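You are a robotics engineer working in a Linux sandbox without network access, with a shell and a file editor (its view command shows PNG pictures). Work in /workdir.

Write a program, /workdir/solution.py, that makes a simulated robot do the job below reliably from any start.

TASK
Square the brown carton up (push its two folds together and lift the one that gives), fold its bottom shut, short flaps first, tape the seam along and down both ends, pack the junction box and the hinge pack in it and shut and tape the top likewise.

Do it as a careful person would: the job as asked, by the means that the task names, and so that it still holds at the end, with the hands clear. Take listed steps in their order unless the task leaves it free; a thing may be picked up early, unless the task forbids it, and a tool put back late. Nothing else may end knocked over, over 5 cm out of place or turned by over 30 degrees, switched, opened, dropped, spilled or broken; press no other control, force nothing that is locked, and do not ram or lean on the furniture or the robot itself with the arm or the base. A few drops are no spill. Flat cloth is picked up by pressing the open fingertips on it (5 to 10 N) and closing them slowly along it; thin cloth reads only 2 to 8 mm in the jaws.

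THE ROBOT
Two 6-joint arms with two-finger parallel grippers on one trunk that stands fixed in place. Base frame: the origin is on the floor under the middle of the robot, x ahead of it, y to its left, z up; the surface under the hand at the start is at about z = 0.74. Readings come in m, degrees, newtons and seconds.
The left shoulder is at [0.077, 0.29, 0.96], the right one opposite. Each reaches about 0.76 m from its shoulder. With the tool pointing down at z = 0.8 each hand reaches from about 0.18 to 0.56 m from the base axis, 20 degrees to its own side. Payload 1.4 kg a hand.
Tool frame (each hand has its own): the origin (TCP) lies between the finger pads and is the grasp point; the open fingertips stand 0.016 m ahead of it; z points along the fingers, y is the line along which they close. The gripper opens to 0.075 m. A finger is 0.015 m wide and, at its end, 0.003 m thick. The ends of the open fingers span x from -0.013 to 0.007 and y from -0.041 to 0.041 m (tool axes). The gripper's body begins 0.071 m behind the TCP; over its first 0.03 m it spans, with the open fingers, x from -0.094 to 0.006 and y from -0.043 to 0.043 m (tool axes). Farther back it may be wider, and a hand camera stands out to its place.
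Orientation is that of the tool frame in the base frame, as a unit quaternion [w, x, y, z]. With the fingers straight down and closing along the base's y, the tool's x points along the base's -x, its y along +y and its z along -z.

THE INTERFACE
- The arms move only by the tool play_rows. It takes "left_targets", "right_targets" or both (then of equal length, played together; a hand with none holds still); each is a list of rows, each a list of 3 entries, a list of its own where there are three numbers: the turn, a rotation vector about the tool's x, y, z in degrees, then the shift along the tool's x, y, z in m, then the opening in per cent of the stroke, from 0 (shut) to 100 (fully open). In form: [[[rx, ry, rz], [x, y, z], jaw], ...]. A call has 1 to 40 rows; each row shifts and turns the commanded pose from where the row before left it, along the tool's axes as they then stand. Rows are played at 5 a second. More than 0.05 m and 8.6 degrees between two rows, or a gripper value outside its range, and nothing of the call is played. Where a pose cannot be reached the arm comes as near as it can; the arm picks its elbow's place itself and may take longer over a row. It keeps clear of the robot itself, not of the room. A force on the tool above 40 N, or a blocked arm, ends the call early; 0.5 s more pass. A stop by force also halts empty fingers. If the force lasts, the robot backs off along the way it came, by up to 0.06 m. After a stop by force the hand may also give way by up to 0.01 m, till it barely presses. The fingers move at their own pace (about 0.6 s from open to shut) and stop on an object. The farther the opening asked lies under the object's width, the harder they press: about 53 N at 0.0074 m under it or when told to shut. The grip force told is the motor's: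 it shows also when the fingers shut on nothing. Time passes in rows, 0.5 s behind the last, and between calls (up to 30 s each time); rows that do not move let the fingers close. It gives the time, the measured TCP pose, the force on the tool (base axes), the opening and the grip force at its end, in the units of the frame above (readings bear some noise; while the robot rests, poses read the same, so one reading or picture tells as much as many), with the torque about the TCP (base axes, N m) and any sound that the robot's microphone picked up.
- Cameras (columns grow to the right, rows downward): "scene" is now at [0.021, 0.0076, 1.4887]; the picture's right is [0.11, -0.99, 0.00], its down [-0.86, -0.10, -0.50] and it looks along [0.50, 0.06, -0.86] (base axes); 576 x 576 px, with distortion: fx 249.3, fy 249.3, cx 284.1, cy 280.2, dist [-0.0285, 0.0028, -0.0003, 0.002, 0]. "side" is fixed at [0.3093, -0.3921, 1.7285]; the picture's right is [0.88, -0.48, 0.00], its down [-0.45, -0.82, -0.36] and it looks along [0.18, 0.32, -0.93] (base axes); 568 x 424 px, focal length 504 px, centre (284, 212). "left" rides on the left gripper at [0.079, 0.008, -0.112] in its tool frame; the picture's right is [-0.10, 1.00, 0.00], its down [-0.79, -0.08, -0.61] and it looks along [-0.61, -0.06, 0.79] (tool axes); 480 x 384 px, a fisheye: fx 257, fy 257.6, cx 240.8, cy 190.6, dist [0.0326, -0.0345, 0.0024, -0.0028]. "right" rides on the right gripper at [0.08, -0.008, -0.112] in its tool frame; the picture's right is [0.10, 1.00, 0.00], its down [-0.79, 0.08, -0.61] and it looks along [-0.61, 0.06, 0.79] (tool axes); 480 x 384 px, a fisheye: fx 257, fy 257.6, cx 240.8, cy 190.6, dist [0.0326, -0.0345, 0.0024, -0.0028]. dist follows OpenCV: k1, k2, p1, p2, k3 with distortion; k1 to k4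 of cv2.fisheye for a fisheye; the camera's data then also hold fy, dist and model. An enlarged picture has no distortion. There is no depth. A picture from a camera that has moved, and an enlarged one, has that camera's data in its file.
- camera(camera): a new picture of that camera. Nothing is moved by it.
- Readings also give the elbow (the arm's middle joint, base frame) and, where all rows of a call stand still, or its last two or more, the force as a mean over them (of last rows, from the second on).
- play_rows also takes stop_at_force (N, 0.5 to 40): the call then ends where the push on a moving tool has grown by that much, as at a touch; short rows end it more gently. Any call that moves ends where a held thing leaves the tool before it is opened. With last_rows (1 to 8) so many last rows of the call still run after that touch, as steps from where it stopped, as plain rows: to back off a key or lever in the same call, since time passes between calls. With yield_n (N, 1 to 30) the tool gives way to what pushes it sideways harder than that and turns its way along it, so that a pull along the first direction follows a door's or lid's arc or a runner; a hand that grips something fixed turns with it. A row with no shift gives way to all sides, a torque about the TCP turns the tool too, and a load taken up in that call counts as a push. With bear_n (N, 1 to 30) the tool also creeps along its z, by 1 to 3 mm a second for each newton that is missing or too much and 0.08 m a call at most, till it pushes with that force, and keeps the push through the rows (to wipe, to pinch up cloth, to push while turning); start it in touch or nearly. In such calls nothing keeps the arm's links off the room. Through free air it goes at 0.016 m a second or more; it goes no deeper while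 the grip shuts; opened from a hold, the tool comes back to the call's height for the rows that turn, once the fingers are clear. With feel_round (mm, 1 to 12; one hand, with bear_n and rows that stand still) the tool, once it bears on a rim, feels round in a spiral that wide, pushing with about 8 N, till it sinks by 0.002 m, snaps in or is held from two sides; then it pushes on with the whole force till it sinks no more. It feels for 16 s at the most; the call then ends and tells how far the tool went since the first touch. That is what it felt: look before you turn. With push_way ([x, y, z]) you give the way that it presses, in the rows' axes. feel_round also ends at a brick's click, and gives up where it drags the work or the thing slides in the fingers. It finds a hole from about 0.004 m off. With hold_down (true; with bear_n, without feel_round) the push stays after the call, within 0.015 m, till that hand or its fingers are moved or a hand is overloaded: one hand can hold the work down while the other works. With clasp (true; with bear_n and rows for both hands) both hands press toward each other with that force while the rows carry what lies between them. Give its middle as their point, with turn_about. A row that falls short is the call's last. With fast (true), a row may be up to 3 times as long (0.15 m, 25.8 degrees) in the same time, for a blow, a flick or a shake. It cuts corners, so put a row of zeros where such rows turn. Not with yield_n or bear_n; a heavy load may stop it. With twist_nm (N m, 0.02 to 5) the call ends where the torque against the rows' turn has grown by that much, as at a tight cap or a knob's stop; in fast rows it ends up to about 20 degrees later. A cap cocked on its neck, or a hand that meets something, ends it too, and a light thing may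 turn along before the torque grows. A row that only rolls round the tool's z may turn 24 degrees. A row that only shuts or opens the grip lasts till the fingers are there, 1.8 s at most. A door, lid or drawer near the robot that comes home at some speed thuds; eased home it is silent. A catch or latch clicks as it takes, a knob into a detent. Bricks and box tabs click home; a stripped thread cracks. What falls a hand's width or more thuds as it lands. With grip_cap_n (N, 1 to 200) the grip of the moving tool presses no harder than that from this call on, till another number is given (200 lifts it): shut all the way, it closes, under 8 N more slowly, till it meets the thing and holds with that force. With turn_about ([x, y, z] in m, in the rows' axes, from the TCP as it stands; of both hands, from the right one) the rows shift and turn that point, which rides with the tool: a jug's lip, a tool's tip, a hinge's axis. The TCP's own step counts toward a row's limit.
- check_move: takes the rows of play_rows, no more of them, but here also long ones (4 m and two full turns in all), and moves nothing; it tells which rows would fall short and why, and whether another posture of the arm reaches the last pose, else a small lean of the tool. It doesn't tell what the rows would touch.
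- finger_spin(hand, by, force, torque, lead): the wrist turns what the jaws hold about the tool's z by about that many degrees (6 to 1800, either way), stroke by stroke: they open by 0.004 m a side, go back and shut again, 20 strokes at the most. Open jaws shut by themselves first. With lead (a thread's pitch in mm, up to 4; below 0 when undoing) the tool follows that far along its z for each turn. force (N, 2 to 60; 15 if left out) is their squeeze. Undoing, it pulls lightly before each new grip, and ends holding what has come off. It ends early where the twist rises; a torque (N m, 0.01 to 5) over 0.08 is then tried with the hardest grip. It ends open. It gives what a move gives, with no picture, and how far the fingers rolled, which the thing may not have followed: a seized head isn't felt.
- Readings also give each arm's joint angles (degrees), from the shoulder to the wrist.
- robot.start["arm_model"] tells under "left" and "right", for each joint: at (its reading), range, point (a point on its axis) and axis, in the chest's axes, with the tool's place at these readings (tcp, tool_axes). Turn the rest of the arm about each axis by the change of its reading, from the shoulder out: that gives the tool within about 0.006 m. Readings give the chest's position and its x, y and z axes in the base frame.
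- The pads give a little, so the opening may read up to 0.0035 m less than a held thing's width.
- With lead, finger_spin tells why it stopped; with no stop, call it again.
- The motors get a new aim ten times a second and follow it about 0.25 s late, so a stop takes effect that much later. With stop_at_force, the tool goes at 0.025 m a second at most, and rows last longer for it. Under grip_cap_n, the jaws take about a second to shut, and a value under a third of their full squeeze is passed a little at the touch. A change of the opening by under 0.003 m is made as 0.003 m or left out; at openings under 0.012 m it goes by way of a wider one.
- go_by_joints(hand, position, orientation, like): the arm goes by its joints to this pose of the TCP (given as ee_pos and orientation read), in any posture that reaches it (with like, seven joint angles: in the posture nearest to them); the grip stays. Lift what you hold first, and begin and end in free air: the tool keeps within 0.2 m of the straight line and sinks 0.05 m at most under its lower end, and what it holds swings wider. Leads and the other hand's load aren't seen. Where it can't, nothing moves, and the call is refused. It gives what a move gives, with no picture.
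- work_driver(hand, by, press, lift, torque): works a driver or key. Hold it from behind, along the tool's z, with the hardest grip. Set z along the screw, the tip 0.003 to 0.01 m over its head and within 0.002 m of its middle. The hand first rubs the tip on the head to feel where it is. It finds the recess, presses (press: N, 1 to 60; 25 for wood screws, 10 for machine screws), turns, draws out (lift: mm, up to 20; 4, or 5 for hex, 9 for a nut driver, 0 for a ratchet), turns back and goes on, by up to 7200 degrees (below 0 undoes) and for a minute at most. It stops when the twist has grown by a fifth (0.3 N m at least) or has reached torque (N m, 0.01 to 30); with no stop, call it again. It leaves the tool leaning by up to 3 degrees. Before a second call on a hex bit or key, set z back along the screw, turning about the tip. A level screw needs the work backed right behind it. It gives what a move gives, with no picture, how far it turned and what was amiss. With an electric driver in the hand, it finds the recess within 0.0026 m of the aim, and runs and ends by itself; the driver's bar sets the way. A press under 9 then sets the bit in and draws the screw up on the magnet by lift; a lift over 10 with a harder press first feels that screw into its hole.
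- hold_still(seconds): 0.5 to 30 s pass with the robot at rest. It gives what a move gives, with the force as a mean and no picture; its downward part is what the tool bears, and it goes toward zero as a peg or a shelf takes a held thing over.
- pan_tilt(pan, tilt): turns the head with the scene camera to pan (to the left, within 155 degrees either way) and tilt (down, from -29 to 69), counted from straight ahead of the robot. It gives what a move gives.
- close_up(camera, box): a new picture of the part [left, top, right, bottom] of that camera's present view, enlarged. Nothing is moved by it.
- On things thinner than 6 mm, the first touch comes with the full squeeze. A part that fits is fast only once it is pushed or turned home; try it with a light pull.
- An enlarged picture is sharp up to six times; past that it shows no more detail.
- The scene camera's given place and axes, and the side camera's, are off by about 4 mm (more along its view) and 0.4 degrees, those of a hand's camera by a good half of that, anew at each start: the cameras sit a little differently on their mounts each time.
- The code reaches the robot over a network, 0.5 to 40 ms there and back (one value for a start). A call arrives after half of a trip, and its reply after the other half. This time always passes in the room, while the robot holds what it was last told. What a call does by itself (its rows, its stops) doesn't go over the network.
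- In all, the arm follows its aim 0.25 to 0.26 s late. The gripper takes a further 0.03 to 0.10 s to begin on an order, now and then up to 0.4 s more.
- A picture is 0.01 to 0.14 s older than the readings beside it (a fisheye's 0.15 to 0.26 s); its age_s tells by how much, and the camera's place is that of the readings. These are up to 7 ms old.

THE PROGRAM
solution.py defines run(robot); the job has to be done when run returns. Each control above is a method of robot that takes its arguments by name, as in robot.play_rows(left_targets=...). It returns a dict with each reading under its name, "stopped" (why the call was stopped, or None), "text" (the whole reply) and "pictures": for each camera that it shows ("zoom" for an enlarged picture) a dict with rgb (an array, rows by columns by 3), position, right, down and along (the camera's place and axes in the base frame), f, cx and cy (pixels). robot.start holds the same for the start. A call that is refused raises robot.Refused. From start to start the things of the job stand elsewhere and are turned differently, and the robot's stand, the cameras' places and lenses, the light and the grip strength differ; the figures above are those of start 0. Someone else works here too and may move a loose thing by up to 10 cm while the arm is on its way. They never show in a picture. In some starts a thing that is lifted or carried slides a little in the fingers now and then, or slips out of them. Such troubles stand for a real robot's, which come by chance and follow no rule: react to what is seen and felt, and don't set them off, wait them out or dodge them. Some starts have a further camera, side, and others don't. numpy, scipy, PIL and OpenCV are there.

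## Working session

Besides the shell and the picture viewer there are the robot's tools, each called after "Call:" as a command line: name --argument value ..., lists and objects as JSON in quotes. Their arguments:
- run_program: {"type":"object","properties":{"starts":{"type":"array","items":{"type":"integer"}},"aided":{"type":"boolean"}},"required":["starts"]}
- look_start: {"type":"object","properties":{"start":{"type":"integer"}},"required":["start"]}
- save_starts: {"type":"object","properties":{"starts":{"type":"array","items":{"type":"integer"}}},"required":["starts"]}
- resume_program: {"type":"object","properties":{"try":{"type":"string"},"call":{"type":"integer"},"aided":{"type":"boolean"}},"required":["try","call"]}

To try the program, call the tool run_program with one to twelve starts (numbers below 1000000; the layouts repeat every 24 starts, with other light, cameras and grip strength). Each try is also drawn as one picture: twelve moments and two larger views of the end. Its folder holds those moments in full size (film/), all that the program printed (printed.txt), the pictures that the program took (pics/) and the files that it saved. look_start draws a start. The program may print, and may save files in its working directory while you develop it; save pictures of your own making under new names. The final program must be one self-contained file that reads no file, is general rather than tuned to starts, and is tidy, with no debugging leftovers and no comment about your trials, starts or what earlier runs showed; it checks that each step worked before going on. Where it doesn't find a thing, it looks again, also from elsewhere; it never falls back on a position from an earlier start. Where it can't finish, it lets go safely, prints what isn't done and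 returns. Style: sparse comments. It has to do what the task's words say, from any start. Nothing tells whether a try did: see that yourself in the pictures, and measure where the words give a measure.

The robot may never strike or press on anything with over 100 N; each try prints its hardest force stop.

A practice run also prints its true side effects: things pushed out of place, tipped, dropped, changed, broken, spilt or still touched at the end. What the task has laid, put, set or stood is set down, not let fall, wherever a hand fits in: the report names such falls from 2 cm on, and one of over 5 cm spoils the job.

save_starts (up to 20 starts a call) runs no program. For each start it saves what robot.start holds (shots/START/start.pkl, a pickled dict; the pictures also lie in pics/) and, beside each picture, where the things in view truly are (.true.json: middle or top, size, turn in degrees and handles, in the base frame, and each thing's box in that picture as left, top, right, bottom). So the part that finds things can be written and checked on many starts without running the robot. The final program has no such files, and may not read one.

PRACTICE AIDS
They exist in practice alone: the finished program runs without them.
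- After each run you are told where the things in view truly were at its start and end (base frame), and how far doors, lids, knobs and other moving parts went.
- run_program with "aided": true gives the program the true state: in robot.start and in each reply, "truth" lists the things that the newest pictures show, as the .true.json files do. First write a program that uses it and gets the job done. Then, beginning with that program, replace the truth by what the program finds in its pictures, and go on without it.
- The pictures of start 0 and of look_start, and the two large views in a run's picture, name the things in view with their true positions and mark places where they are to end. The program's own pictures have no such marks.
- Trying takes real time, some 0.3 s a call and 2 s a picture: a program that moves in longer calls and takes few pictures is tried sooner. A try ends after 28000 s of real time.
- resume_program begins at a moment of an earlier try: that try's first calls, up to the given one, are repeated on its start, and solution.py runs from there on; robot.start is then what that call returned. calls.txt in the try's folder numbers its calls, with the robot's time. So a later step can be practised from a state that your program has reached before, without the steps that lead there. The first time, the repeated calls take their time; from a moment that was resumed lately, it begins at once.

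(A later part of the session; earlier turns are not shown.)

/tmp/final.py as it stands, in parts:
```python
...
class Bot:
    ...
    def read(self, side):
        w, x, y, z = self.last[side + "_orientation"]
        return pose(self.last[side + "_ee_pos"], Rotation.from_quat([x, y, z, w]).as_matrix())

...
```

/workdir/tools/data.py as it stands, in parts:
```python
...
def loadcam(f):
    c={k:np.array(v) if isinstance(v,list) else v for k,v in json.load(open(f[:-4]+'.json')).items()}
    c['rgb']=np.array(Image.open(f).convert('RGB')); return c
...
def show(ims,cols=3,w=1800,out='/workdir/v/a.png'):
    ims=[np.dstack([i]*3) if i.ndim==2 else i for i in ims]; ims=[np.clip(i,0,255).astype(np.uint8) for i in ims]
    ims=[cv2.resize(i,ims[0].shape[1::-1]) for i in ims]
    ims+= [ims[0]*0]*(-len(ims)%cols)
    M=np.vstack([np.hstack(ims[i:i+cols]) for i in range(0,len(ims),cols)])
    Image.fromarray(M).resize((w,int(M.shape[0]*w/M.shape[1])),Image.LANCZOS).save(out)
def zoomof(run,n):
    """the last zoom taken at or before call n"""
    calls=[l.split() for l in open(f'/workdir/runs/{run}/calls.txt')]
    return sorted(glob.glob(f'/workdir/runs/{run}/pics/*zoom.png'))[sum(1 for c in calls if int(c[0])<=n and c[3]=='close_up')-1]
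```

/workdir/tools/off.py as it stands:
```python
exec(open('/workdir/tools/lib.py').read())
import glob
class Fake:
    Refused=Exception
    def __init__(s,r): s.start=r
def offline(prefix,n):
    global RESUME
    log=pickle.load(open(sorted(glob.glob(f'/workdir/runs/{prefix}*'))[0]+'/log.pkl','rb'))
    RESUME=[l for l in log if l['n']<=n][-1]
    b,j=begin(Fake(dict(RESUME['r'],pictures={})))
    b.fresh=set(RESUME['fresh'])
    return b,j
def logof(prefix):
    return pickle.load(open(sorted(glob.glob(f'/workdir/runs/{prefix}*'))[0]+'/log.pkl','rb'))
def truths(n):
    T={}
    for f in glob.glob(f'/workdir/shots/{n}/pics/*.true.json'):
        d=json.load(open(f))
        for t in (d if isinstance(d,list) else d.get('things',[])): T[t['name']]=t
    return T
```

View /workdir/runs/130_start122/film.png

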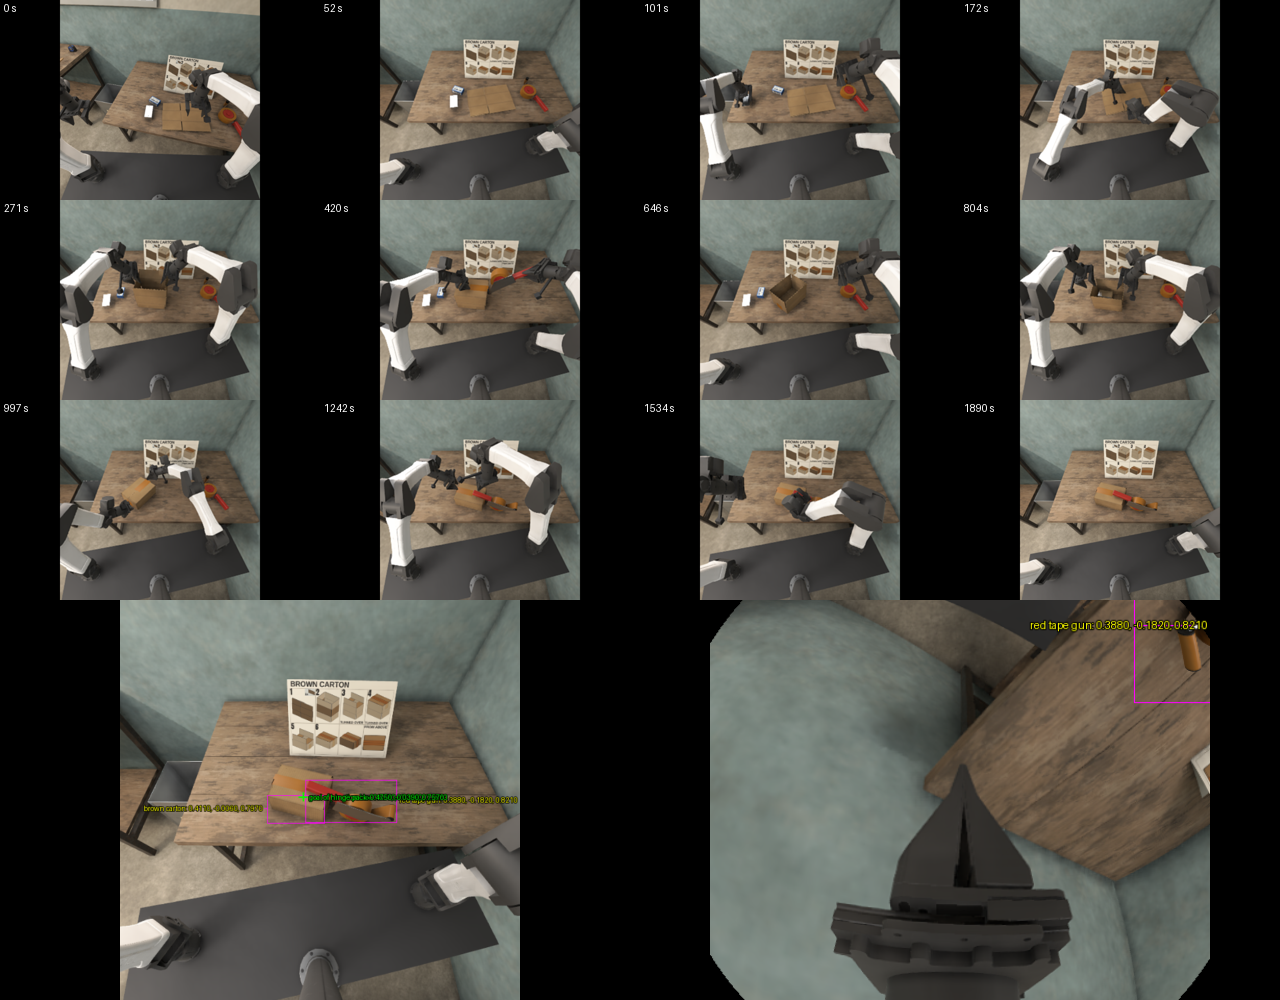

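```bash
cd /workdir; cat src/tape.py; cat src/work.py src/main.py
```

```text
NOSE, ROLLER, GUN_MIDDLE = vec(0.246, 0, -0.029), vec(0.2345, -0.0335, 0), vec(0.11, 0.015, 0)
FLEX, GUN_GRIP = 0.09, vec(-0.018, 0, -0.005)
GUN_HULL = np.array([p + corner * half for p, half in GUN_PARTS for corner in CUBE])


def reared(t):
    return pose(NOSE, rot(Y, 52 * t)) @ pose(-NOSE)


def gun_way(G):
    """The hand's poses as the gun, loosely held, is reared on its nose, and where the gun then is in the hand."""
    yaw = heading(G[:3, 0])
    level = pose(G[:3, 3], rot(Z, yaw))
    gun = lambda t: level @ reared(t) @ inv(level) @ G
    if G[2, 2] < 0:
        way = [pose(at(gun(t / 2), GUN_GRIP), down(yaw + 180, 27, yaw)) for t in np.linspace(0, 1, 18)]
        return way, inv(way[-1]) @ gun(0.5)
    first = max(range(0, 45, 5), key=lambda lean: min(ik("right", pose(at(G, GUN_GRIP + Z * h), down(yaw, lean)))[1] for h in (0, 0.08)) - lean / 4)
    way = [pose(at(gun(t), GUN_GRIP), down(yaw, first + (75 - first) * t)) for t in np.linspace(0, 1, 18)]
    return way, inv(way[-1]) @ gun(1)


class Taper(Closer):
    """Works the tape gun."""

    H = None

    def take_gun(self):
        bot = self.bot
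        self.travel(self.around(*self.carton), right=PARK["right"])
        G = self.gun()
        self.travel(self.around(*self.carton), dict(right=80), right=shifted(gun_way(G)[0][0], Z * 0.05))
        cam = self.glance("right")
        butt = np.minimum(GUN_RED[0], (-0.01, 1, 1))
        _, x = climb(lambda x: covered(cam, [at(G, butt + (*x, 0))], 2 * cam["red"] - 1) + 1e4 * -x[0], np.zeros(2), 0.008)
        self.astray = G[:3, :2] @ x; print("astray", (x * 1000).round())
        if cv2.mean(cam["red"], cover(cam, [at(G, butt) + self.astray]))[0] < 0.6 or np.linalg.norm(x) > 0.03:
            raise Stopped("the gun has been moved")
        way, H = gun_way(shifted(G, self.astray)); print("gun", ik("right", np.array(way))[1].min().round())
        self.grip_handle(way[0], 15)
        bot.load["right"] = 2.2, ORIGIN
        for part, cap in ((way[:3], 15), (way[3:11], 5.5), (way[11:], 13)):
            bot.play(right=part, grip_cap_n=cap)
        cam = self.glance("right")
        share = cv2.mean(cam["red"], cover(cam, [at(bot.hand("right") @ H, CUBE * (0.012, 0.005, 0.01) + X * 0.035)]))[0]; print("swung", round(share, 2))
        if share < 0.5:
            self.lower_gun(way)
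            raise Stopped("the gun has not swung round")
        bot.grip("right", 0, grip_cap_n=200)
        self.H, bot.load["right"], bot.cargo["right"] = H, (3.3, at(H, GUN_MIDDLE)), at(H, GUN_HULL)
        bot.go("right", shifted(way[-1], Z * 0.025)); gst(bot, "lifted")

    def lay_gun(self):
        way, _ = gun_way(shifted(self.gun_place, self.astray))
        self.carry_gun(shifted(way[-1], Z * 0.025))
        self.bot.go("right", way[-1], speed=0.03, rest=1); gst(self.bot, "nose")
        self.lower_gun(way)
        self.G = self.gun_place

    def tape(self, K):
        """Draws tape from the seam's middle to its right end and down that end."""
        bot, U, V, fix, bias = self.bot, K[:3, 0], K[:3, 2], np.zeros(3), np.zeros(3)
        place = lambda u, h: tip(at(K, (u, HEIGHT + h, 0)) + fix - bias, R, ROLLER) @ inv(self.H)
        for skew in range(-5, 11, 3):
            R = rot(Z, heading(-U) + skew) @ rot(Y, 35) @ rot(X, 90)
            if np.linalg.norm(at(place(0.13, -0.055), hull(0)[0]) - BASE["right"], axis=1).min() > 0.09:  # the hand's camera clears the shoulder
                break
        print("skew", skew)

        def lead(u, h, way=ORIGIN, force=0.0, veer=0.0, left=None):
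            roller = at(self.H, ROLLER)
            T = pressing("right", shifted(place(u, h), V * veer), way * force, roller)
            bot.play(left=left, right=bot.line("right", T, speed=0.06))
            error = at(bot.hand("right") + FLEX * (place(u, h) - T), roller) + bias - at(K, (u, HEIGHT + h, 0))
            seen = self.find_roller(K, u, R[:, 2]) if way[2] and u < 0.09 else None
            if seen is not None:
                news = (seen - at(K, (u, HEIGHT, 0)) - error) * (1, 1, 0) * (0.7 if veer else 1)
                bias[:], error = bias + news, error + news * bool(veer) / 2; print(f"<{news @ U * 1000:.0f},{news @ V * 1000:.0f}>", end="")
            elif way[2] and u < 0 and not veer:
                raise Stopped("the roller is not over the seam")
            fix[:] = np.clip(fix - 0.45 * (error - way * (error @ way)), -0.04, 0.04); gs(bot, error @ K[:3, :3] * 1000)
            return error[2]

        low = self.z + 0.04 - K[2, 3] - HEIGHT
        self.carry_gun(place(0.165, low)); gst(bot, "beside")
        bot.go("right", place(0.14, 0.04), place(-0.015, 0.04), rest=1); gst(bot, "over")
        lead(-0.01, 0.02)
        lead(-0.01, 0.012, -Z, 2)
        bot.go("right", place(-0.015, 0.018))
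        lead(-0.015, 0.012, -Z, 3, -0.005)
        bias[2] = -np.median([lead(u, 0.012, -Z, 7, -0.01) for u in np.linspace(-0.015, 0.094, 9)])
        lead(0.095, 0.012, -Z)
        lead(0.126, 0.012, left=bot.line("left", pressing("left", self.lid_hold(shifted(K, -Z * bias[2]), 0, u=-0.025), -Z * 19)))
        rips = bot.rips
        for _ in range(3):
            lead(0.126, -0.024)
            lead(0.12, -0.024)
            steps = [(-0.024, force) for force in (0, 1.5, 3, 4.5)] + [(-depth, 5) for depth in (0.018, 0.012, 0.01, 0.02, 0.03, 0.04, 0.048, 0.055)]
            if all(h + lead(0.116, h, -U, force) < -0.001 for h, force in steps) and bot.rips > rips + 1:
                break
            bot.go("right", place(0.13, -0.02), place(0.126, 0.012))
        lead(0.116, -0.056, -U)
        bot.go("right", place(0.135, -0.05), place(0.165, low)); print("tab", bot.rips - rips)
        return bot.rips > rips + 1

    def recover(self):
        for _ in range(3):
            if self.H is not None and self.bot.opening("right") > 0.012:
                with suppress(Stopped):
                    self.bot.go("right", shifted(self.bot.hand("right"), Z * 0.06))
                    self.lay_gun()
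        self.H = None
        super().recover()

    def tape_half(self):
        done = False
        for _ in tries(5, "the tape does not take"):
            self.shut()
            with self.guarded():
                self.take_gun()
                done |= self.tape(self.carton[0])
                self.lay_gun()
                self.lift_off()
            self.see()
            if self.G is not self.gun_place:
                self.restore_gun()
                self.see()
            if self.taped(0.005, 0.09) > 0.85 and done:
                return

    def seal(self):
        self.tape_half()
        self.turn(self.spot, 180, 1.5)
        self.tape_half()

    def lower_gun(self, way):
        bot = self.bot
        self.H, bot.load["right"], bot.cargo["right"] = None, (1.0, ORIGIN), np.zeros((0, 3))
        bot.grip("right", 0, grip_cap_n=20)
        bot.play(right=way[::-1], rest=1); gst(bot, "laid")
        bot.load["right"] = 0.0, TIP
        bot.grip("right", 70, grip_cap_n=200)
        bot.go("right", shifted(way[0], Z * 0.08))

    def find_roller(self, K, u, axle):
        """Where the roller stands on the lid, by its black round end; None if that does not show."""
        cam = self.zoom(at(K, (u, HEIGHT, 0.01)), 0.2); gd(self, cam, K, u)
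        across, along = np.mgrid[-55:56, -45:46]
        lid = at(K, np.dstack([along, 0 * along, across + 12]) / 1000 + (u, HEIGHT, 0))
        radius, quarter = np.hypot(across, along), (along <= 0) & (across >= 0)
        outside, inside = (quarter & (abs(radius - r) < 1.6) for r in (14.5, 10.5))
        match = cv2.filter2D(np.log(sample(cam, lid)[0][..., 0] + 10.0), -1, outside / outside.sum() - inside / inside.sum(), borderType=cv2.BORDER_REPLICATE)
        ray = lid.reshape(-1, 3)[match.argmax()] - cam["position"]; self.match = match.max()
        return cam["position"] + ray * (1 + 0.012 / ray[2]) + axle * 0.0215 if match.max() > 0.45 else None

    def grip_handle(self, T, force):
        self.bot.go("right", T, speed=0.05)
        self.bot.grip("right", 0, grip_cap_n=force); st("handle", "right")
        if not 0.015 < self.bot.opening("right") < 0.032:
            raise Stopped("the handle is not in the hand")

    def shift_gun(self, G):
        """Carries the gun toward its place or, if it can only be laid on its back, to where it can be turned over."""
        bot, solids = self.bot, self.around(*self.carton, but="gun")
        _, grip, place = max((self.gun_berth(G, up, solids[1:]) for up in (1, -1) if up * G[2, 2] > -0.5), key=lambda one: one[0])
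        start, end, H = G @ grip, place @ grip, inv(grip); print("shift", _.round(2), grip[:3, 2:].T.round(2), place[:3, 2:].T, heading(place[:3, 0]).round())
        self.travel(self.around(*self.carton), dict(right=80), right=start @ pose(-Z * 0.055))
        self.grip_handle(start, 200)
        bot.load["right"], bot.cargo["right"] = (3.3, at(H, GUN_MIDDLE)), at(H, GUN_HULL)
        bot.go("right", shifted(start, Z * 0.025), speed=0.05); gst(bot, "up")
        self.carry_gun(shifted(end, Z * 0.025)); gst(bot, "there")
        self.lower_gun([end, shifted(end, Z * 0.012)])

    def restore_gun(self):
        """Brings a gun that has slipped back to its place, right side up."""
        for _ in range(6):
            self.travel(self.around(*self.carton), right=PARK["right"])
            G = self.gun(); print("restore", G[:2, 3], heading(G[:3, 0]).round(), G[2, 2])
            if abs(at(G - self.gun_place, [ORIGIN, NOSE])).max() < 0.04:
                return
            with self.guarded():
                if G[2, 2] < -0.5 and ease("right", np.array(gun_way(G)[0]), self.around(*self.carton, but="gun")[1:], 0.06).min() > 0.2:
                    self.take_gun()
                    self.lay_gun()
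                else:
                    self.shift_gun(G)

    def carry_gun(self, T):
        """Moves the gun low over the bench."""
        bot, path = self.bot, self.route("right", T, self.around(*self.carton, but="gun")[1:], 0)
        bot.play(right=[shifted(P, Z * max(0, self.z + 0.016 - at(P, bot.cargo["right"])[:, 2].min())) for P in path], rest=1)

    def gun_berth(self, G, up, solids):
        """The best grip on the handle and place for laying the gun down with this side up, and their score."""
        posture, spots = GUN_POSTURES[up < 0], grid(self.z)[120:440:24, 40:560:32].reshape(-1, 3)
        places = np.array([pose(p, rot(Z, turn)) for p in spots for turn in range(0, 360, 20)]) @ posture
        if up > 0:
            places[0] = self.gun_place
            worth = 1 - np.linalg.norm(places - self.gun_place, axis=(1, 2))
        else:
            worth = np.min([ease("right", places @ inv(posture) @ T, solids, 0.06) for T in gun_way(posture)[0][::17]], 0).clip(max=0.7)
        points = carried(places, GUN_HULL)
        x, y, _ = np.moveaxis(at(inv(self.bench), points), -1, 0)
        worth += 20 * np.min([x - 0.02, y + 1.1, distance(points, solids) - 0.03, 0 * x], (0, 2)) - np.linalg.norm(places - G, axis=(1, 2)) / 10
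        grips = np.array([pose((along, 0, -0.003 * up), posture[:3, :3] @ down(flip, lean)) for along in (0.025, 0) for flip in (0, 180) for lean in range(-30, 61, 10)])
        head = [(pose(p), vec(*half)) for p, half in GUN_PARTS[1:]]
        serve = lambda P: np.min([room(grips, head, 0.06), *(ease("right", shifted(P, Z * h) @ grips, solids, 0.06) for h in (0, 0.05))], 0)
        best = np.argsort(-worth)[:40]
        score = 3 * np.minimum([serve(places[n]) for n in best], serve(G).clip(max=0.5)) + worth[best, None] + grips[:, 0, 3]
        n, grip = np.unravel_index(score.argmax(), score.shape); print("berth", up, score.max().round(2), serve(G)[grip].round(2), serve(places[best[n]])[grip].round(2))
        return score.max(), grips[grip], places[best[n]]


class Work(Taper):
    """The steps of the job."""

    def choose_spot(self, gap):
        """Where the carton is to stand: in good reach of both hands, with room to turn it and to lay it down to the right."""
        spots = grid(self.z)[200:440:4, 480:880:8].reshape(-1, 3)
        lacks = (0.11 - at(inv(self.bench), spots)[:, 0], gap - distance(spots, [self.leaflet]), 0.115 - distance(spots - Y * 0.14, self.fixtures()[1:]))
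        return spots[np.argmin(np.linalg.norm((spots[:, :2] - (0.475, -0.04)) / (0.03, 0.06), axis=1) + (np.maximum(lacks, 0) ** 2).sum(0) / 0.012 ** 2)]

    def prepare(self):
        self.survey()
        self.spot, self.site = self.choose_spot(0.19), self.choose_spot(0.155); print("spot", self.spot, self.site)

    def shut_bottom(self):
        self.stand(self.site + X * 0.01, (-106, -98))
        self.seal()

    def turn_over(self):
        self.lay_down()
        self.stand(self.site, (-55, -45, -35))

    def fill(self):
        self.pack("hinge pack", -1)
        self.pack("junction box", 1)
        self.drag = 2.0

    def steps(self):
        return [("find the things", self.prepare), ("square the carton", self.square), ("shut and tape the bottom", self.shut_bottom),
                ("turn the carton over", self.turn_over), ("pack the goods", self.fill), ("shut and tape the top", self.seal)]


def run(robot):
    work = Work(Bot(robot))
    steps = work.steps()
    try:
        while steps:
            steps[0][1]()
            steps.pop(0)
    except Exception as why:
        print(f"Stopped because {why}. Not done: {', '.join(name for name, _ in steps)}.")
        if work.carton is None:
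            return
        with suppress(Halt, robot.Refused):
            work.recover()
    with suppress(Halt, robot.Refused):
        work.stand_back()
```

```bash
cd /workdir; awk 'NR>=590 && NR<=720' runs/130_start122/calls.txt | cut -c1-110; ls runs/130_start122/pics | tail -60 | tr '\n' ' '; ls runs/130_start122/film
```

```text
590 1042.8 s play_rows
591 1042.8 s close_up
592 1046.7 s play_rows
593 1046.7 s camera
594 1048.5 s play_rows
595 1052.2 s play_rows
596 1053.3 s play_rows
597 1055.5 s play_rows
598 1057.4 s play_rows
599 1057.4 s camera
600 1058.6 s play_rows
601 1059.5 s play_rows
602 1063.1 s play_rows
603 1066.6 s play_rows
604 1067.3 s go_by_joints
605 1068.0 s go_by_joints
606 1068.8 s play_rows
607 1070.3 s play_rows
608 1071.1 s play_rows
609 1072.7 s play_rows
610 1076.3 s play_rows
611 1076.4 s close_up
612 1080.4 s play_rows
613 1080.4 s close_up
614 1083.5 s play_rows
615 1083.5 s close_up
616 1084.0 s close_up
617 1084.4 s close_up
618 1084.7 s close_up
619 1092.0 s play_rows
620 1093.8 s play_rows
621 1095.3 s play_rows
622 1096.0 s play_rows
623 1097.5 s play_rows
624 1098.2 s play_rows
625 1099.8 s play_rows
626 1103.0 s play_rows
627 1106.4 s play_rows
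628 1106.4 s close_up
629 1113.6 s play_rows
630 1115.4 s play_rows
631 1116.9 s play_rows
632 1117.6 s play_rows
633 1119.1 s play_rows
634 1119.8 s play_rows
635 1121.4 s play_rows
636 1124.5 s play_rows
637 1128.0 s play_rows
638 1128.0 s close_up
639 1135.2 s play_rows
640 1136.9 s play_rows
641 1138.5 s play_rows
642 1139.2 s play_rows
643 1140.7 s play_rows
644 1141.5 s play_rows
645 1143.1 s play_rows
646 1146.2 s play_rows
647 1149.7 s play_rows
648 1149.7 s close_up
649 1156.9 s play_rows
650 1158.7 s play_rows
651 1160.2 s play_rows
652 1161.0 s play_rows
653 1162.5 s play_rows
654 1163.2 s play_rows
655 1164.7 s play_rows
656 1167.9 s play_rows
657 1171.3 s play_rows
658 1171.3 s close_up
659 1178.5 s play_rows
660 1180.5 s play_rows
661 1182.0 s play_rows
662 1182.7 s play_rows
663 1184.2 s play_rows
664 1185.0 s play_rows
665 1186.5 s play_rows
666 1189.7 s play_rows
667 1193.2 s play_rows
668 1193.2 s close_up
669 1200.4 s play_rows
670 1202.1 s play_rows
671 1203.6 s play_rows
672 1204.4 s play_rows
673 1205.9 s play_rows
674 1206.6 s play_rows
675 1208.1 s play_rows
676 1210.9 s play_rows
677 1210.9 s close_up
678 1211.3 s close_up
679 1215.3 s play_rows
680 1217.3 s play_rows
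681 1219.4 s play_rows
682 1221.7 s play_rows
683 1221.7 s close_up
684 1225.8 s play_rows
685 1225.8 s close_up
686 1230.5 s play_rows
687 1230.5 s camera
688 1231.9 s play_rows
689 1236.5 s play_rows
690 1238.2 s play_rows
691 1239.7 s play_rows
692 1240.4 s play_rows
693 1241.9 s play_rows
694 1246.7 s play_rows
695 1246.7 s close_up
696 1250.7 s play_rows
697 1250.7 s close_up
698 1257.9 s play_rows
699 1259.6 s play_rows
700 1261.1 s play_rows
701 1261.8 s play_rows
702 1263.4 s play_rows
703 1264.1 s play_rows
704 1265.4 s play_rows
705 1268.8 s play_rows
706 1272.2 s play_rows
707 1272.2 s close_up
708 1279.3 s play_rows
709 1281.1 s play_rows
710 1282.6 s play_rows
711 1283.3 s play_rows
712 1284.8 s play_rows
713 1285.6 s play_rows
714 1286.9 s play_rows
715 1290.2 s play_rows
716 1293.8 s play_rows
717 1293.8 s close_up
718 1301.0 s play_rows
719 1302.8 s play_rows
720 1304.1 s play_rows
817_zoom.json 817_zoom.png 823_zoom.json 823_zoom.png 825_zoom.json 825_zoom.png 827_right.json 827_right.png 835_zoom.json 835_zoom.png 837_zoom.json 837_zoom.png 847_zoom.json 847_zoom.png 858_zoom.json 858_zoom.png 868_zoom.json 868_zoom.png 878_zoom.json 878_zoom.png 888_zoom.json 888_zoom.png 898_zoom.json 898_zoom.png 899_zoom.json 899_zoom.png 904_zoom.json 904_zoom.png 906_zoom.json 906_zoom.png 908_right.json 908_right.png 916_zoom.json 916_zoom.png 918_zoom.json 918_zoom.png 928_zoom.json 928_zoom.png 939_zoom.json 939_zoom.png 949_zoom.json 949_zoom.png 959_zoom.json 959_zoom.png 969_zoom.json 969_zoom.png 979_zoom.json 979_zoom.png 980_zoom.json 980_zoom.png 985_zoom.json 985_zoom.png 987_zoom.json 987_zoom.png 989_right.json 989_right.png 997_zoom.json 997_zoom.png 999_zoom.json 999_zoom.png 00_0s.png
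01_52s.png
02_101s.png
03_172s.png
04_271s.png
05_420s.png
06_646s.png
07_804s.png
08_997s.png
09_1242s.png
10_1534s.png
11_1890s.png
```

```bash
cd /workdir; cat tools/data.py; cat tools/mont.py; ls runs/130_start122/pics | grep png | awk -F_ '$1>=560 && $1<=700' | tr '\n' ' '
```

```text
exec(open('/workdir/tools/off.py').read())
from PIL import Image
def loadcam(f):
    c={k:np.array(v) if isinstance(v,list) else v for k,v in json.load(open(f[:-4]+'.json')).items()}
    c['rgb']=np.array(Image.open(f).convert('RGB')); return c
def first(s):
    """scene + zooms with parked hands, table height, truth"""
    d=f'/workdir/runs/092_start{s}/pics/'
    sc=loadcam(sorted(glob.glob(d+'*scene.png'))[-1])
    cams=[sc]+[placed({k:c[k] for k in ('rgb','f','cx','cy')},view(sc)) for c in map(loadcam,sorted(glob.glob(d+'*zoom.png')))]
    T=truths(s); return cams,T['junction box']['foot_top_z'][0],T
S12=(0,1,3,6,7,8,12,13,16,18,22,23)
def show(ims,cols=3,w=1800,out='/workdir/v/a.png'):
    ims=[np.dstack([i]*3) if i.ndim==2 else i for i in ims]; ims=[np.clip(i,0,255).astype(np.uint8) for i in ims]
    ims=[cv2.resize(i,ims[0].shape[1::-1]) for i in ims]
    ims+= [ims[0]*0]*(-len(ims)%cols)
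    M=np.vstack([np.hstack(ims[i:i+cols]) for i in range(0,len(ims),cols)])
    Image.fromarray(M).resize((w,int(M.shape[0]*w/M.shape[1])),Image.LANCZOS).save(out)
def zoomof(run,n):
    """the last zoom taken at or before call n"""
    calls=[l.split() for l in open(f'/workdir/runs/{run}/calls.txt')]
    return sorted(glob.glob(f'/workdir/runs/{run}/pics/*zoom.png'))[sum(1 for c in calls if int(c[0])<=n and c[3]=='close_up')-1]
import sys
from PIL import Image, ImageDraw
def mont(files,out,cols=3,h=420):
    ims=[]
    for f in files:
        im=Image.open(f).convert('RGB') if isinstance(f,str) else f
        im=im.resize((int(im.width*h/im.height),h),Image.LANCZOS)
        if isinstance(f,str): ImageDraw.Draw(im).text((3,3),'/'.join(f.split('/')[-3:]).replace('pics/','').replace('.png',''),fill=(255,255,0))
        ims.append(im)
    w=max(i.width for i in ims); rows=(len(ims)+cols-1)//cols
    M=Image.new('RGB',(w*min(cols,len(ims)),h*rows))
    for k,i in enumerate(ims): M.paste(i,((k%cols)*w,(k//cols)*h))
    M.save(out)
if __name__=='__main__':
    mont(sys.argv[4:],sys.argv[1],int(sys.argv[2]),int(sys.argv[3]))
560_zoom.png 562_right.png 568_right.png 575_zoom.png 578_zoom.png 580_zoom.png 582_zoom.png 584_zoom.png 586_zoom.png 588_zoom.png 590_zoom.png 592_zoom.png 594_zoom.png 623_zoom.png 626_zoom.png 630_zoom.png 633_zoom.png 638_zoom.png 639_zoom.png 644_zoom.png 646_zoom.png 648_right.png 655_right.png 667_zoom.png 669_zoom.png 671_zoom.png 672_zoom.png 673_zoom.png 674_zoom.png 684_zoom.png 695_zoom.png 
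```

```bash
cd /workdir; cat src/job.py src/move.py
```

```text
ORIGIN = np.zeros(3)
SIGN = {"left": 1, "right": -1}
PARK = {"left": pose((0.2, 0.47, 1.0), down(50, 10)), "right": pose((0.12, -0.5, 1.0), down(-70, 10))}
SURVEY = ((0.44, 0.12, -0.28, 0.92, 0, 15, 0), (0.33, 0.12, -0.22, 0.97, -20, 30, -20), (0.36, 0.3, -0.48, 0.9, -50, 20, -50),
          (0.48, 0.28, -0.44, 0.88, -85, 5, -85), (0.5, 0.24, -0.2, 0.95, -60, 45, -10), (0.44, 0.2, -0.08, 0.9, -95, 35, -80),
          (0.5, 0.14, -0.12, 0.88, -25, 40, -30), (0.42, -0.04, -0.34, 0.9, -10, 45, -75), (0.42, 0.07, -0.33, 0.9, 55, 20, -20),
          (0.46, 0.26, -0.42, 0.85, -85, 52, -5))
GOODS = {"hinge pack": vec(0.085, 0.05, 0.034) / 2, "junction box": vec(0.102, 0.054, 0.042) / 2}
WHOLE = vec(0.52, -0.1, 0.74), 1.2
GUN_POSTURES = pose(Z * 0.029), pose(Z * 0.023, rot(X, 180)), pose(Z * 0.168, rot(Y, 49.4) @ rot(X, -90))
GUN_PARTS = (ORIGIN, (0.064, 0.013, 0.016)), ((0.126, 0.027, 0), (0.055, 0.055, 0.029)), ((0.21, -0.022, 0), (0.038, 0.025, 0.029))
GUN_RED = [np.r_[CUBE * (0.0625, 0.012, 0.01), CUBE * (0.0625, 0.007, 0.015)] + X * 0.002,
           np.column_stack([*arc(0.036, np.arange(0, 360, 15)), np.zeros(24)]) + (0.126, 0.027, 0.025)]


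def planar(x, z):
    return pose((x[0], x[1], z), rot(Z, x[2]))


def corners(solids):
    return [at(P, CUBE * half) for P, half in solids]


class Job:
    def __init__(self, bot):
        self.bot, self.robot = bot, bot.robot
        self.z, self.things, self.carton = 0.74, {}, None

    def move(self, jaws=None, rest=0, **goals):
        self.bot.play(**{s: self.bot.swing(s, T) for s, T in goals.items()}, jaws=jaws, rest=rest)

    def zoom(self, point, size):
        u, v = project(self.scene, point)
        half = size / 2 * self.scene["f"] / ((point - self.scene["position"]) @ self.scene["along"])
        box = np.clip([u - half, v - half, u + half, v + half], 0, self.pixels).round().astype(int).tolist()
        cam = self.robot.close_up(camera="scene", box=box)["pictures"]["zoom"]
        return placed({k: cam[k] for k in ("rgb", "f", "cx", "cy")}, view(self.scene))

    def look(self, point, size):
        """An enlarged picture with masks of what stands on the bench in it."""
        cam = self.zoom(point, size)
        clear = 1 - cover(cam, corners([self.leaflet]))
        free = 1 - cover(cam, [part for s in SIDES for part in limbs(s, self.bot.hand(s), self.bot.opening(s))])
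        bench, above = (cover(cam, [np.r_[self.outline, self.outline + Z * h]]) & free for h in (0, 0.06))
        stuff = kinds(cam["rgb"], self.wood)
        self.latest = dict(cam, shade=shade(cam["rgb"]), bench=bench, above=above, pale=stuff["grey"] + stuff["blue"], **{k: mask * clear for k, mask in stuff.items()})
        return self.latest

    def glance(self, side):
        mount, wood = self.eyes[side]
        cam = placed(dict(self.robot.camera(camera=side)["pictures"][side].items()), self.bot.hand(side) @ mount)
        return dict(cam, **kinds(cam["rgb"], wood))

    def chart(self, top):
        """Finds the bench's near left corner and the leaflet in the top view; gives where the bench is bare."""
        self.wood = commonest(tint(top[200:480, 300:900]))
        stuff = kinds(top, self.wood)
        front = front_edge(top, stuff, vec(0.55, -0.15, self.z))
        x, y, _ = np.moveaxis(at(inv(front), grid(self.z)), -1, 0)
        wooden = np.histogram(y, np.arange(0, 1, 0.005), weights=(1 - stuff["grey"] - stuff["blue"]) * (abs(x - 0.25) < 0.25))[0]
        end = 0.005 * np.argmax(wooden < 0.35 * wooden.max())
        self.bench, y = front @ pose(Y * end), y - end
        wood, paper = (cv2.morphologyEx(np.uint8(stuff[kind] * (x > near) * (x < 0.62) * (y < -edge) * (y > -1.1)), cv2.MORPH_OPEN, np.ones((5, 5)))
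                       for kind, near, edge in (("wood", 0.005, 0.005), ("grey", 0.2, 0.02)))
        self.outline = np.array([grid(self.z)[i, j] for (j, i), in cv2.convexHull(cv2.findNonZero(wood))])
        outline = max(cv2.findContours(paper, cv2.RETR_EXTERNAL, cv2.CHAIN_APPROX_SIMPLE)[0], key=cv2.contourArea)
        ring = [grid(self.z)[i, j] for (j, i), in cv2.approxPolyDP(cv2.convexHull(outline), 6, True)]
        a, b = max(zip(ring, np.roll(ring, -1, 0)), key=lambda edge: edge[1][1] - edge[0][1])
        self.foot = pose((a + b) / 2, rot(Z, heading(b - a) - 90))
        self.leaflet = self.foot @ pose(R=rot(Y, 27)) @ pose((0.008, 0, 0.148)), vec(0.012, np.linalg.norm(b - a) / 2 + 0.005, 0.155)
        return (stuff["wood"] > 0) & (x > 0) & (y < 0)

    def survey(self):
        bot = self.bot
        self.move(**PARK)
        self.robot.pan_tilt(pan=-10, tilt=58)
        self.scene = dict(self.robot.camera(camera="scene")["pictures"]["scene"].items())
        self.pixels = len(self.scene["rgb"])
        cams = [self.scene] + [self.zoom(vec(0.52, y, self.z), 0.55) for y in (0.2, -0.48, -0.14)]
        top = mosaic(cams, self.z)
        bare = cv2.medianBlur(np.uint8(self.chart(top)), 9) > 0
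        shots, slips = [], {s: [] for s in SIDES}
        for x, *ys, z, yaw, lean, toward in SURVEY:
            goals = {s: pose((x, y, z), down(SIGN[s] * yaw, lean, SIGN[s] * toward)) for s, y in zip(SIDES, ys)}
            near = max(0.05 - clearance(s, T, [self.leaflet], 0.075, bot.cargo[s]) for s, T in goals.items())
            self.move(rest=1, **{s: shifted(T, -X * max(near, 0) * 1.3) for s, T in goals.items()})
            for s in SIDES:
                cam = dict(self.robot.camera(camera=s)["pictures"][s].items())
                q, mount = ik(s, bot.read(s))[0], inv(bot.read(s)) @ view(cam)
                guess = placed(cam, fk(s, q + np.mean(slips[s] or [0], 0)) @ mount)
                found = locate(guess, top, self.z, bare, (30 if slips[s] else 80, 8, 3))
                if found:
                    shots.append((s, q, mount, cam, *found[1:]))
                    slips[s].append(ik(s, view(found[0]) @ inv(mount))[0] - q)
        if min(map(len, slips.values())) < 3:
            raise Halt("the hand cameras do not make out the bench")
        doubt = [max(1, np.linalg.norm(logm(fk(s, np.mean(slips[s], 0))[:3, :3] @ FLANGE.T)) / 0.055) for s in SIDES]
        self.scene, self.z, bot.errors = calibrate(self.scene, self.z, shots, doubt)
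        self.chart(mosaic([placed(cam, view(self.scene)) for cam in cams], self.z))
        self.scene.pop("rgb")
        SLIP.update({s: arm[:6] for s, arm in bot.errors.items()})
        print("calib", [len(s[4]) for s in shots], np.round(doubt, 1), "z", round(self.z, 4), [np.degrees(a[:6]).round(1) for a in bot.errors.values()]); self.shots = shots if hasattr(bot, "fake") else None
        bot.cmd = {s: bot.hand(s) for s in SIDES}
        self.eyes = {s: (nudged(mount, bot.errors[s][18:]), np.median(tint(cam["rgb"])[tuple(np.int32(pixels).T[::-1])], 0))
                     for s, _, mount, cam, _, pixels in shots[::-1]}
        self.move(**PARK)
        cam = self.look(*WHOLE)
        self.G = self.find_gun(cam)[1]
        self.carton = self.find_flat(self.look(self.find_flat(cam)[:3, 3] - Z * 0.07, 0.5)), 2, np.zeros(8)
        for name in GOODS:
            self.things[name] = self.find_good(cam, name)[1:]
            self.good(name)
        self.gun_place = self.gun()

    def find_flat(self, cam):
        shapes = corners((pose(Z * (SHORT / 2 + BOARD)) @ P, half) for P, half in boards(2, np.zeros(8)))
        weight = cam["card"] - cam["wood"]
        _, x = seek(cam, lambda x: covered(cam, at(planar(x, self.z), shapes), weight), cam["card"], Z * self.z, 0.25, range(-180, 0, 15))
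        slots = np.array([(-0.03, v, 0.011) for v in np.r_[0.055:0.11:0.005, -0.11:-0.055:0.005]])
        light = lambda x: np.min([sample(cam, at(planar(x, self.z), slots + X * u)[None])[0].mean() for u in np.arange(-0.004, 0.0041, 0.001)])
        return planar(min(x, x + (0, 0, 180), key=light), self.z + SHORT / 2 + BOARD)

    def find_good(self, cam, name):
        """The junction box is a mirror: only its top differs from the bench."""
        others = cover(cam, corners((P, half + 0.002) for n, (P, half) in self.things.items() if n != name))
        K, angle, flaps = self.carton
        screened = cover(cam, [board for board in at(K, corners(boards(angle, flaps))) if board[:, 2].max() > self.z + 0.08])
        pale, found = (cam["grey"] + cam["blue"]) * np.float32(0.3 * cam["bench"] + 0.7 * cam["above"]) * (1 - others), []
        blue, printed = cam["blue"] * (cam["shade"][..., :2].sum(-1) < -0.09), name == "hinge pack"
        weight = pale - cam["wood"] + cam["card"] * (1.3 * screened - 1) + blue * (1 if printed else -1)
        for half, doubt in ((GOODS[name], 0), (GOODS[name][[0, 2, 1]], 0.06)):
            def score(x):
                box = at(planar(x, self.z + half[2]), CUBE * half)
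                return cv2.mean(weight, cover(cam, [box if printed else box[1::2]]))[0] + contrast(cam, box[[1, 3, 7, 5, 1]])
            value, x = seek(cam, score, pale * cam["bench"] * (1 - screened) * (blue if printed else 1), Z * (self.z + 1.6 * half[2]), 0.07, range(0, 180, 15), 3)
            found.append((value - doubt, planar(x, self.z + half[2]), half))
        return max(found, key=lambda one: one[0])

    def find_gun(self, cam):
        """The gun by its red handle and hub, lying on either side or standing on its roll."""
        weight, (handle, hub), (flat, overturned, standing), found = cam["red"] - cam["wood"] - cam["tape"] - cam["card"], GUN_RED, GUN_POSTURES, []
        for posture, middle, *parts in ((flat, 0.07, handle, hub), (overturned, 0.01, handle, hub * (1, 1, -1)), (standing, 0, handle), (standing, 0.02, handle, hub)):
            score = lambda x: covered(cam, [at(planar(x, self.z) @ posture, part) for part in parts], weight)
            value, x = seek(cam, score, cam["red"], at(posture, (middle, 0.012, 0)) + Z * (self.z + 0.016), 0.2, range(-180, 180, 15))
            found.append((value / max(cam["red"].sum(), 500), planar(x, self.z) @ posture))
        roll = GUN_PARTS[1][0] + CUBE * GUN_PARTS[1][1]
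        return max(found, key=lambda one: one[0] + cv2.mean(cam["tape"], cover(cam, [at(one[1], roll)]))[0] / 2)

    def find_carton(self, cam, K, angle, flaps):
        weight, posture = cam["card"] - cam["wood"], pose(Z * K[2, 3], K[:3, :3])
        shapes = at(posture, corners(boards(angle, flaps)))
        score = lambda x, shapes: covered(cam, at(planar(x, 0), shapes), weight) / cam["f"] ** 2
        _, x = seek(cam, lambda x: score(x, shapes), cam["card"], shapes.mean((0, 1)), 0.22, range(-36, 37, 12))
        x = climb(lambda x: score(x, at(posture, corners(boards(x[3], flaps)))), np.r_[x, angle], vec(0.004, 0.004, 2, 4))[1]
        mask = cover(cam, at(planar(x, 0) @ posture, corners(boards(x[3], flaps))))
        seen = (cam["card"] * mask).sum()
        return (seen - (cam["wood"] * mask).sum()) / max((cam["card"] * (cam["bench"] | mask)).sum(), 0.4 * mask.sum(), 1), planar(x, 0) @ posture, x[3], flaps

    def search(self, name, find, point, size, enough):
        """Looks where the thing was, and failing that over the whole bench with the arms drawn aside."""
        found = find(self.look(point, size))
        if found[0] < enough:
            print("!! again", name, found[0])
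            self.stand_back()
            found = max((find(self.look(p, size)) for p in (find(self.look(*WHOLE))[1][:3, 3], point)), key=lambda one: one[0])
        if np.linalg.norm(found[1][:2, 3] - point[:2]) > size / 4:
            print("!! moved", name); found = find(self.look(found[1][:3, 3], size))
        if found[0] < enough * 0.8:
            raise Halt(f"the {name} is not to be seen")
        if found[0] < enough * 1.1: print(f"<{name} {found[0]:.2f}>", end=" ")
        return found[1:]

    def good(self, name):
        self.things[name] = self.search(name, lambda cam: self.find_good(cam, name), self.things[name][0][:3, 3], 0.32, 1.35)
        return self.things[name]

    def gun(self):
        self.G, = self.search("tape gun", self.find_gun, at(self.G, X * 0.06), 0.45, 0.62)
        return self.G

    def see(self, *beliefs):
        """The carton's pose, the angle of its walls and those of its flaps, in whichever believed posture fits best."""
        beliefs = beliefs or [self.carton]
        find = lambda cam: max((self.find_carton(cam, *belief) for belief in beliefs), key=lambda found: found[0])
        K, angle, flaps = self.search("carton", find, beliefs[0][0][:3, 3], 0.46, 0.85)
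        if K[1, 0] > 0 and K[2, 1] > 0.7:
            K, flaps = K @ pose((0, 0, arc(SHORT, angle)[1] - SHORT), rot(Y, 180)), flaps[[2, 3, 0, 1, 6, 7, 4, 5]]
        self.carton = K, angle, flaps
        return self.carton

    def find_flaps(self, cam, K, angle, flaps):
        """The upper flaps' angles; a short flap under a folded long one counts as shut."""
        found = flaps.copy()
        for i in (4, 6, 5, 7) * 2:
            if i % 2:
                options = [90] if max(found[[4, 6]]) > 24 else range(0, 106, 3)
            else:
                options = [*(range(39, 52, 3) if i == 6 and found[4] > 80 else range(-33, 64, 3)), 90]
            found[i] = self.find_flap(cam, K, angle, bent(found, {i: flaps[i]}), i, options)
        return found

    def see_flaps(self):
        for _ in range(2):
            K, angle, flaps = self.see()
            if min(flaps[4:]) > 85 and self.taped(-0.01, 0.01) > 0.8:
                break
            self.carton = K, angle, self.find_flaps(self.latest, K, angle, flaps); print("flaps", self.carton[2][4:])
            if abs(self.carton[2] - flaps)[::2].max() < 8:
                break

    def taped(self, start, end):
        """The share of this stretch of the seam that is redder than the card beside it, or gleams."""
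        K, cam = self.carton[0], self.latest
        strips = at(K, [[(u, HEIGHT, k * v) for u in np.linspace(start, last, 40)] for v, last in ((0.008, end), (0.048, 0.09)) for k in (-1, 1)])
        red, light = (sample(cam, strips, cam[layer])[0][..., 0] for layer in ("shade", "rgb"))
        share = np.mean((red[:2] > np.median(red[2:]) + 0.05) | (light[:2] > np.median(light[2:]) * 1.09)); print("taped", round(share, 2))
        return share

    def find_flap(self, cam, K, angle, flaps, i, options):
        """An upper flap's angle by the edges between the boards; near the believed one unless the picture is plainly against that."""
        (below, beside), weight = edges(cam), (cam["card"] - cam["wood"]) / 10
        sheets = [(K @ P, half + X * BOARD) for P, half in boards(angle, bent(flaps, {i: 0}))]
        P, half = sheets.pop(4 + i)
        layers = np.array([0 * weight] + [nearness(cam, *sheet) for sheet in sheets])
        front, others = layers.max(0), np.uint8(layers.argmax(0))

        def score(a):
            faces = np.where(nearness(cam, P @ pose(-Y * FLAP / 2, rot(X, a)) @ pose(Y * FLAP / 2), half) > front, np.uint8(99), others)
            borders = below[1:][faces[1:] != faces[:-1]].sum() + beside[:, 1:][faces[:, 1:] != faces[:, :-1]].sum()
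            return borders + weight[faces > 0].sum() + 40 / (1 + ((a - flaps[i]) / 15) ** 2)
        return max(options, key=score)


REST = {s: pose((0.36, k * 0.27 - 0.05, 1.03), down(-k * 15, 35)) for s, k in SIGN.items()}
TRUNK = pose(Z * 0.7), vec(0.155, 0.33, 0.22)


def tries(count, trouble):
    """Counts the tries at a step and halts the job when they are used up."""
    yield from range(count)
    raise Halt(trouble)


class Mover(Job):
    """Moves the hands clear of what is known to stand on the bench."""

    def fixtures(self):
        return [self.leaflet] + [(self.G @ pose(p), vec(*half)) for p, half in GUN_PARTS]

    def around(self, *carton, but=None):
        solids = [(pose((0.5, 0, self.z - 0.1)), vec(1, 1, 0.1)), TRUNK, *self.fixtures()[:1 if but == "gun" else None]]
        solids += [solid for name, solid in self.things.items() if name != but]
        if carton:
            K, angle, flaps = carton
            solids += [(K @ P, half) for n, (P, half) in enumerate(boards(angle, flaps)) if n - 4 != but]
        return solids

    def route(self, side, B, solids, jaw):
        """Of a few ways to B, the one least likely to touch anything or to run a joint into its limit."""
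        bot = self.bot
        A, openings = bot.cmd[side], (bot.opening(side), max(jaw * 0.00075, bot.opening(side) * bool(len(bot.cargo[side]))))
        best = np.inf, None
        clear = lambda T, up, back: shifted(T @ pose(-Z * back), Z * up)
        ways = [[]] + [[clear(T, up, back) for T in ends] for up, back in ((0, 0.05), (0.06, 0), (0.06, 0.05), (0.13, 0), (0.1, 0.09)) for ends in ((A,), (B,), (A, B))]
        ways += [[*way[:1], REST[side], *way[1:]] for way in ways[::3]]
        for way in ways:
            path = [A]
            for T in way + [B]:
                path += bot.swing(side, T, path[-1])
            risk = 0.03 * len(path)
            if risk < best[0]:
                fine = np.linspace(path[:-1], path[1:], 3, endpoint=False).reshape(-1, 4, 4)
                gap = np.min([clearance(side, fine, solids, opening, bot.cargo[side]) for opening in openings], 0)
                risk += np.exp(-gap / 0.008).sum() + 0.1 * np.maximum(4 - ik(side, np.array(path))[1], 0).sum()
                best = min(best, (risk, path[1:], gap.min()), key=lambda found: found[0])
        if best[0] > 4 or best[2] < 0: print("!! route", side, round(best[0], 1), round(best[2] * 1000))
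        return best[1]

    def travel(self, solids, jaws=None, **goals):
        self.bot.play(**{s: self.route(s, T, solids, (jaws or {}).get(s, self.bot.jaw[s])) for s, T in goals.items()}, jaws=jaws, rest=1)

    def stand_back(self):
        self.travel(self.around(*self.carton), **PARK)

    def rest(self):
        self.travel(self.around(*self.carton), **REST)

    def recover(self):
        """Lets go of the card and draws both hands back."""
        bot = self.bot
        for s in SIDES:
            with suppress(Stopped):
                bot.load[s], bot.cargo[s] = (0.0, TIP), np.zeros((0, 3))
                bot.go(s, bot.hand(s))
                if not bot.jaw[s] and bot.opening(s) > 0.001:
                    bot.grip(s, min(100, bot.opening(s) / 0.00075 + 25))
                bot.go(s, shifted(bot.hand(s) @ pose(-Z * 0.025), Z * 0.035), speed=0.06)
        with suppress(Stopped):
            self.rest()

    @contextmanager
    def guarded(self):
        try:
            yield
        except Stopped as why:
            print("!! recover", str(why)[:30])
            self.recover()
```

```bash
cd /workdir; python3 - <<'E'
exec(open('tools/data.py').read())
run='130_start122'
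ns=[591,611,613,615,616,617,618,628,638,677,683,685]
fs=[zoomof(run,n) for n in ns]; print(fs)
show([loadcam(f)['rgb'] for f in fs],4,1600)
E
```

```text
['/workdir/runs/130_start122/pics/626_zoom.png', '/workdir/runs/130_start122/pics/630_zoom.png', '/workdir/runs/130_start122/pics/633_zoom.png', '/workdir/runs/130_start122/pics/638_zoom.png', '/workdir/runs/130_start122/pics/639_zoom.png', '/workdir/runs/130_start122/pics/644_zoom.png', '/workdir/runs/130_start122/pics/646_zoom.png', '/workdir/runs/130_start122/pics/667_zoom.png', '/workdir/runs/130_start122/pics/669_zoom.png', '/workdir/runs/130_start122/pics/674_zoom.png', '/workdir/runs/130_start122/pics/695_zoom.png', '/workdir/runs/130_start122/pics/705_zoom.png']
```

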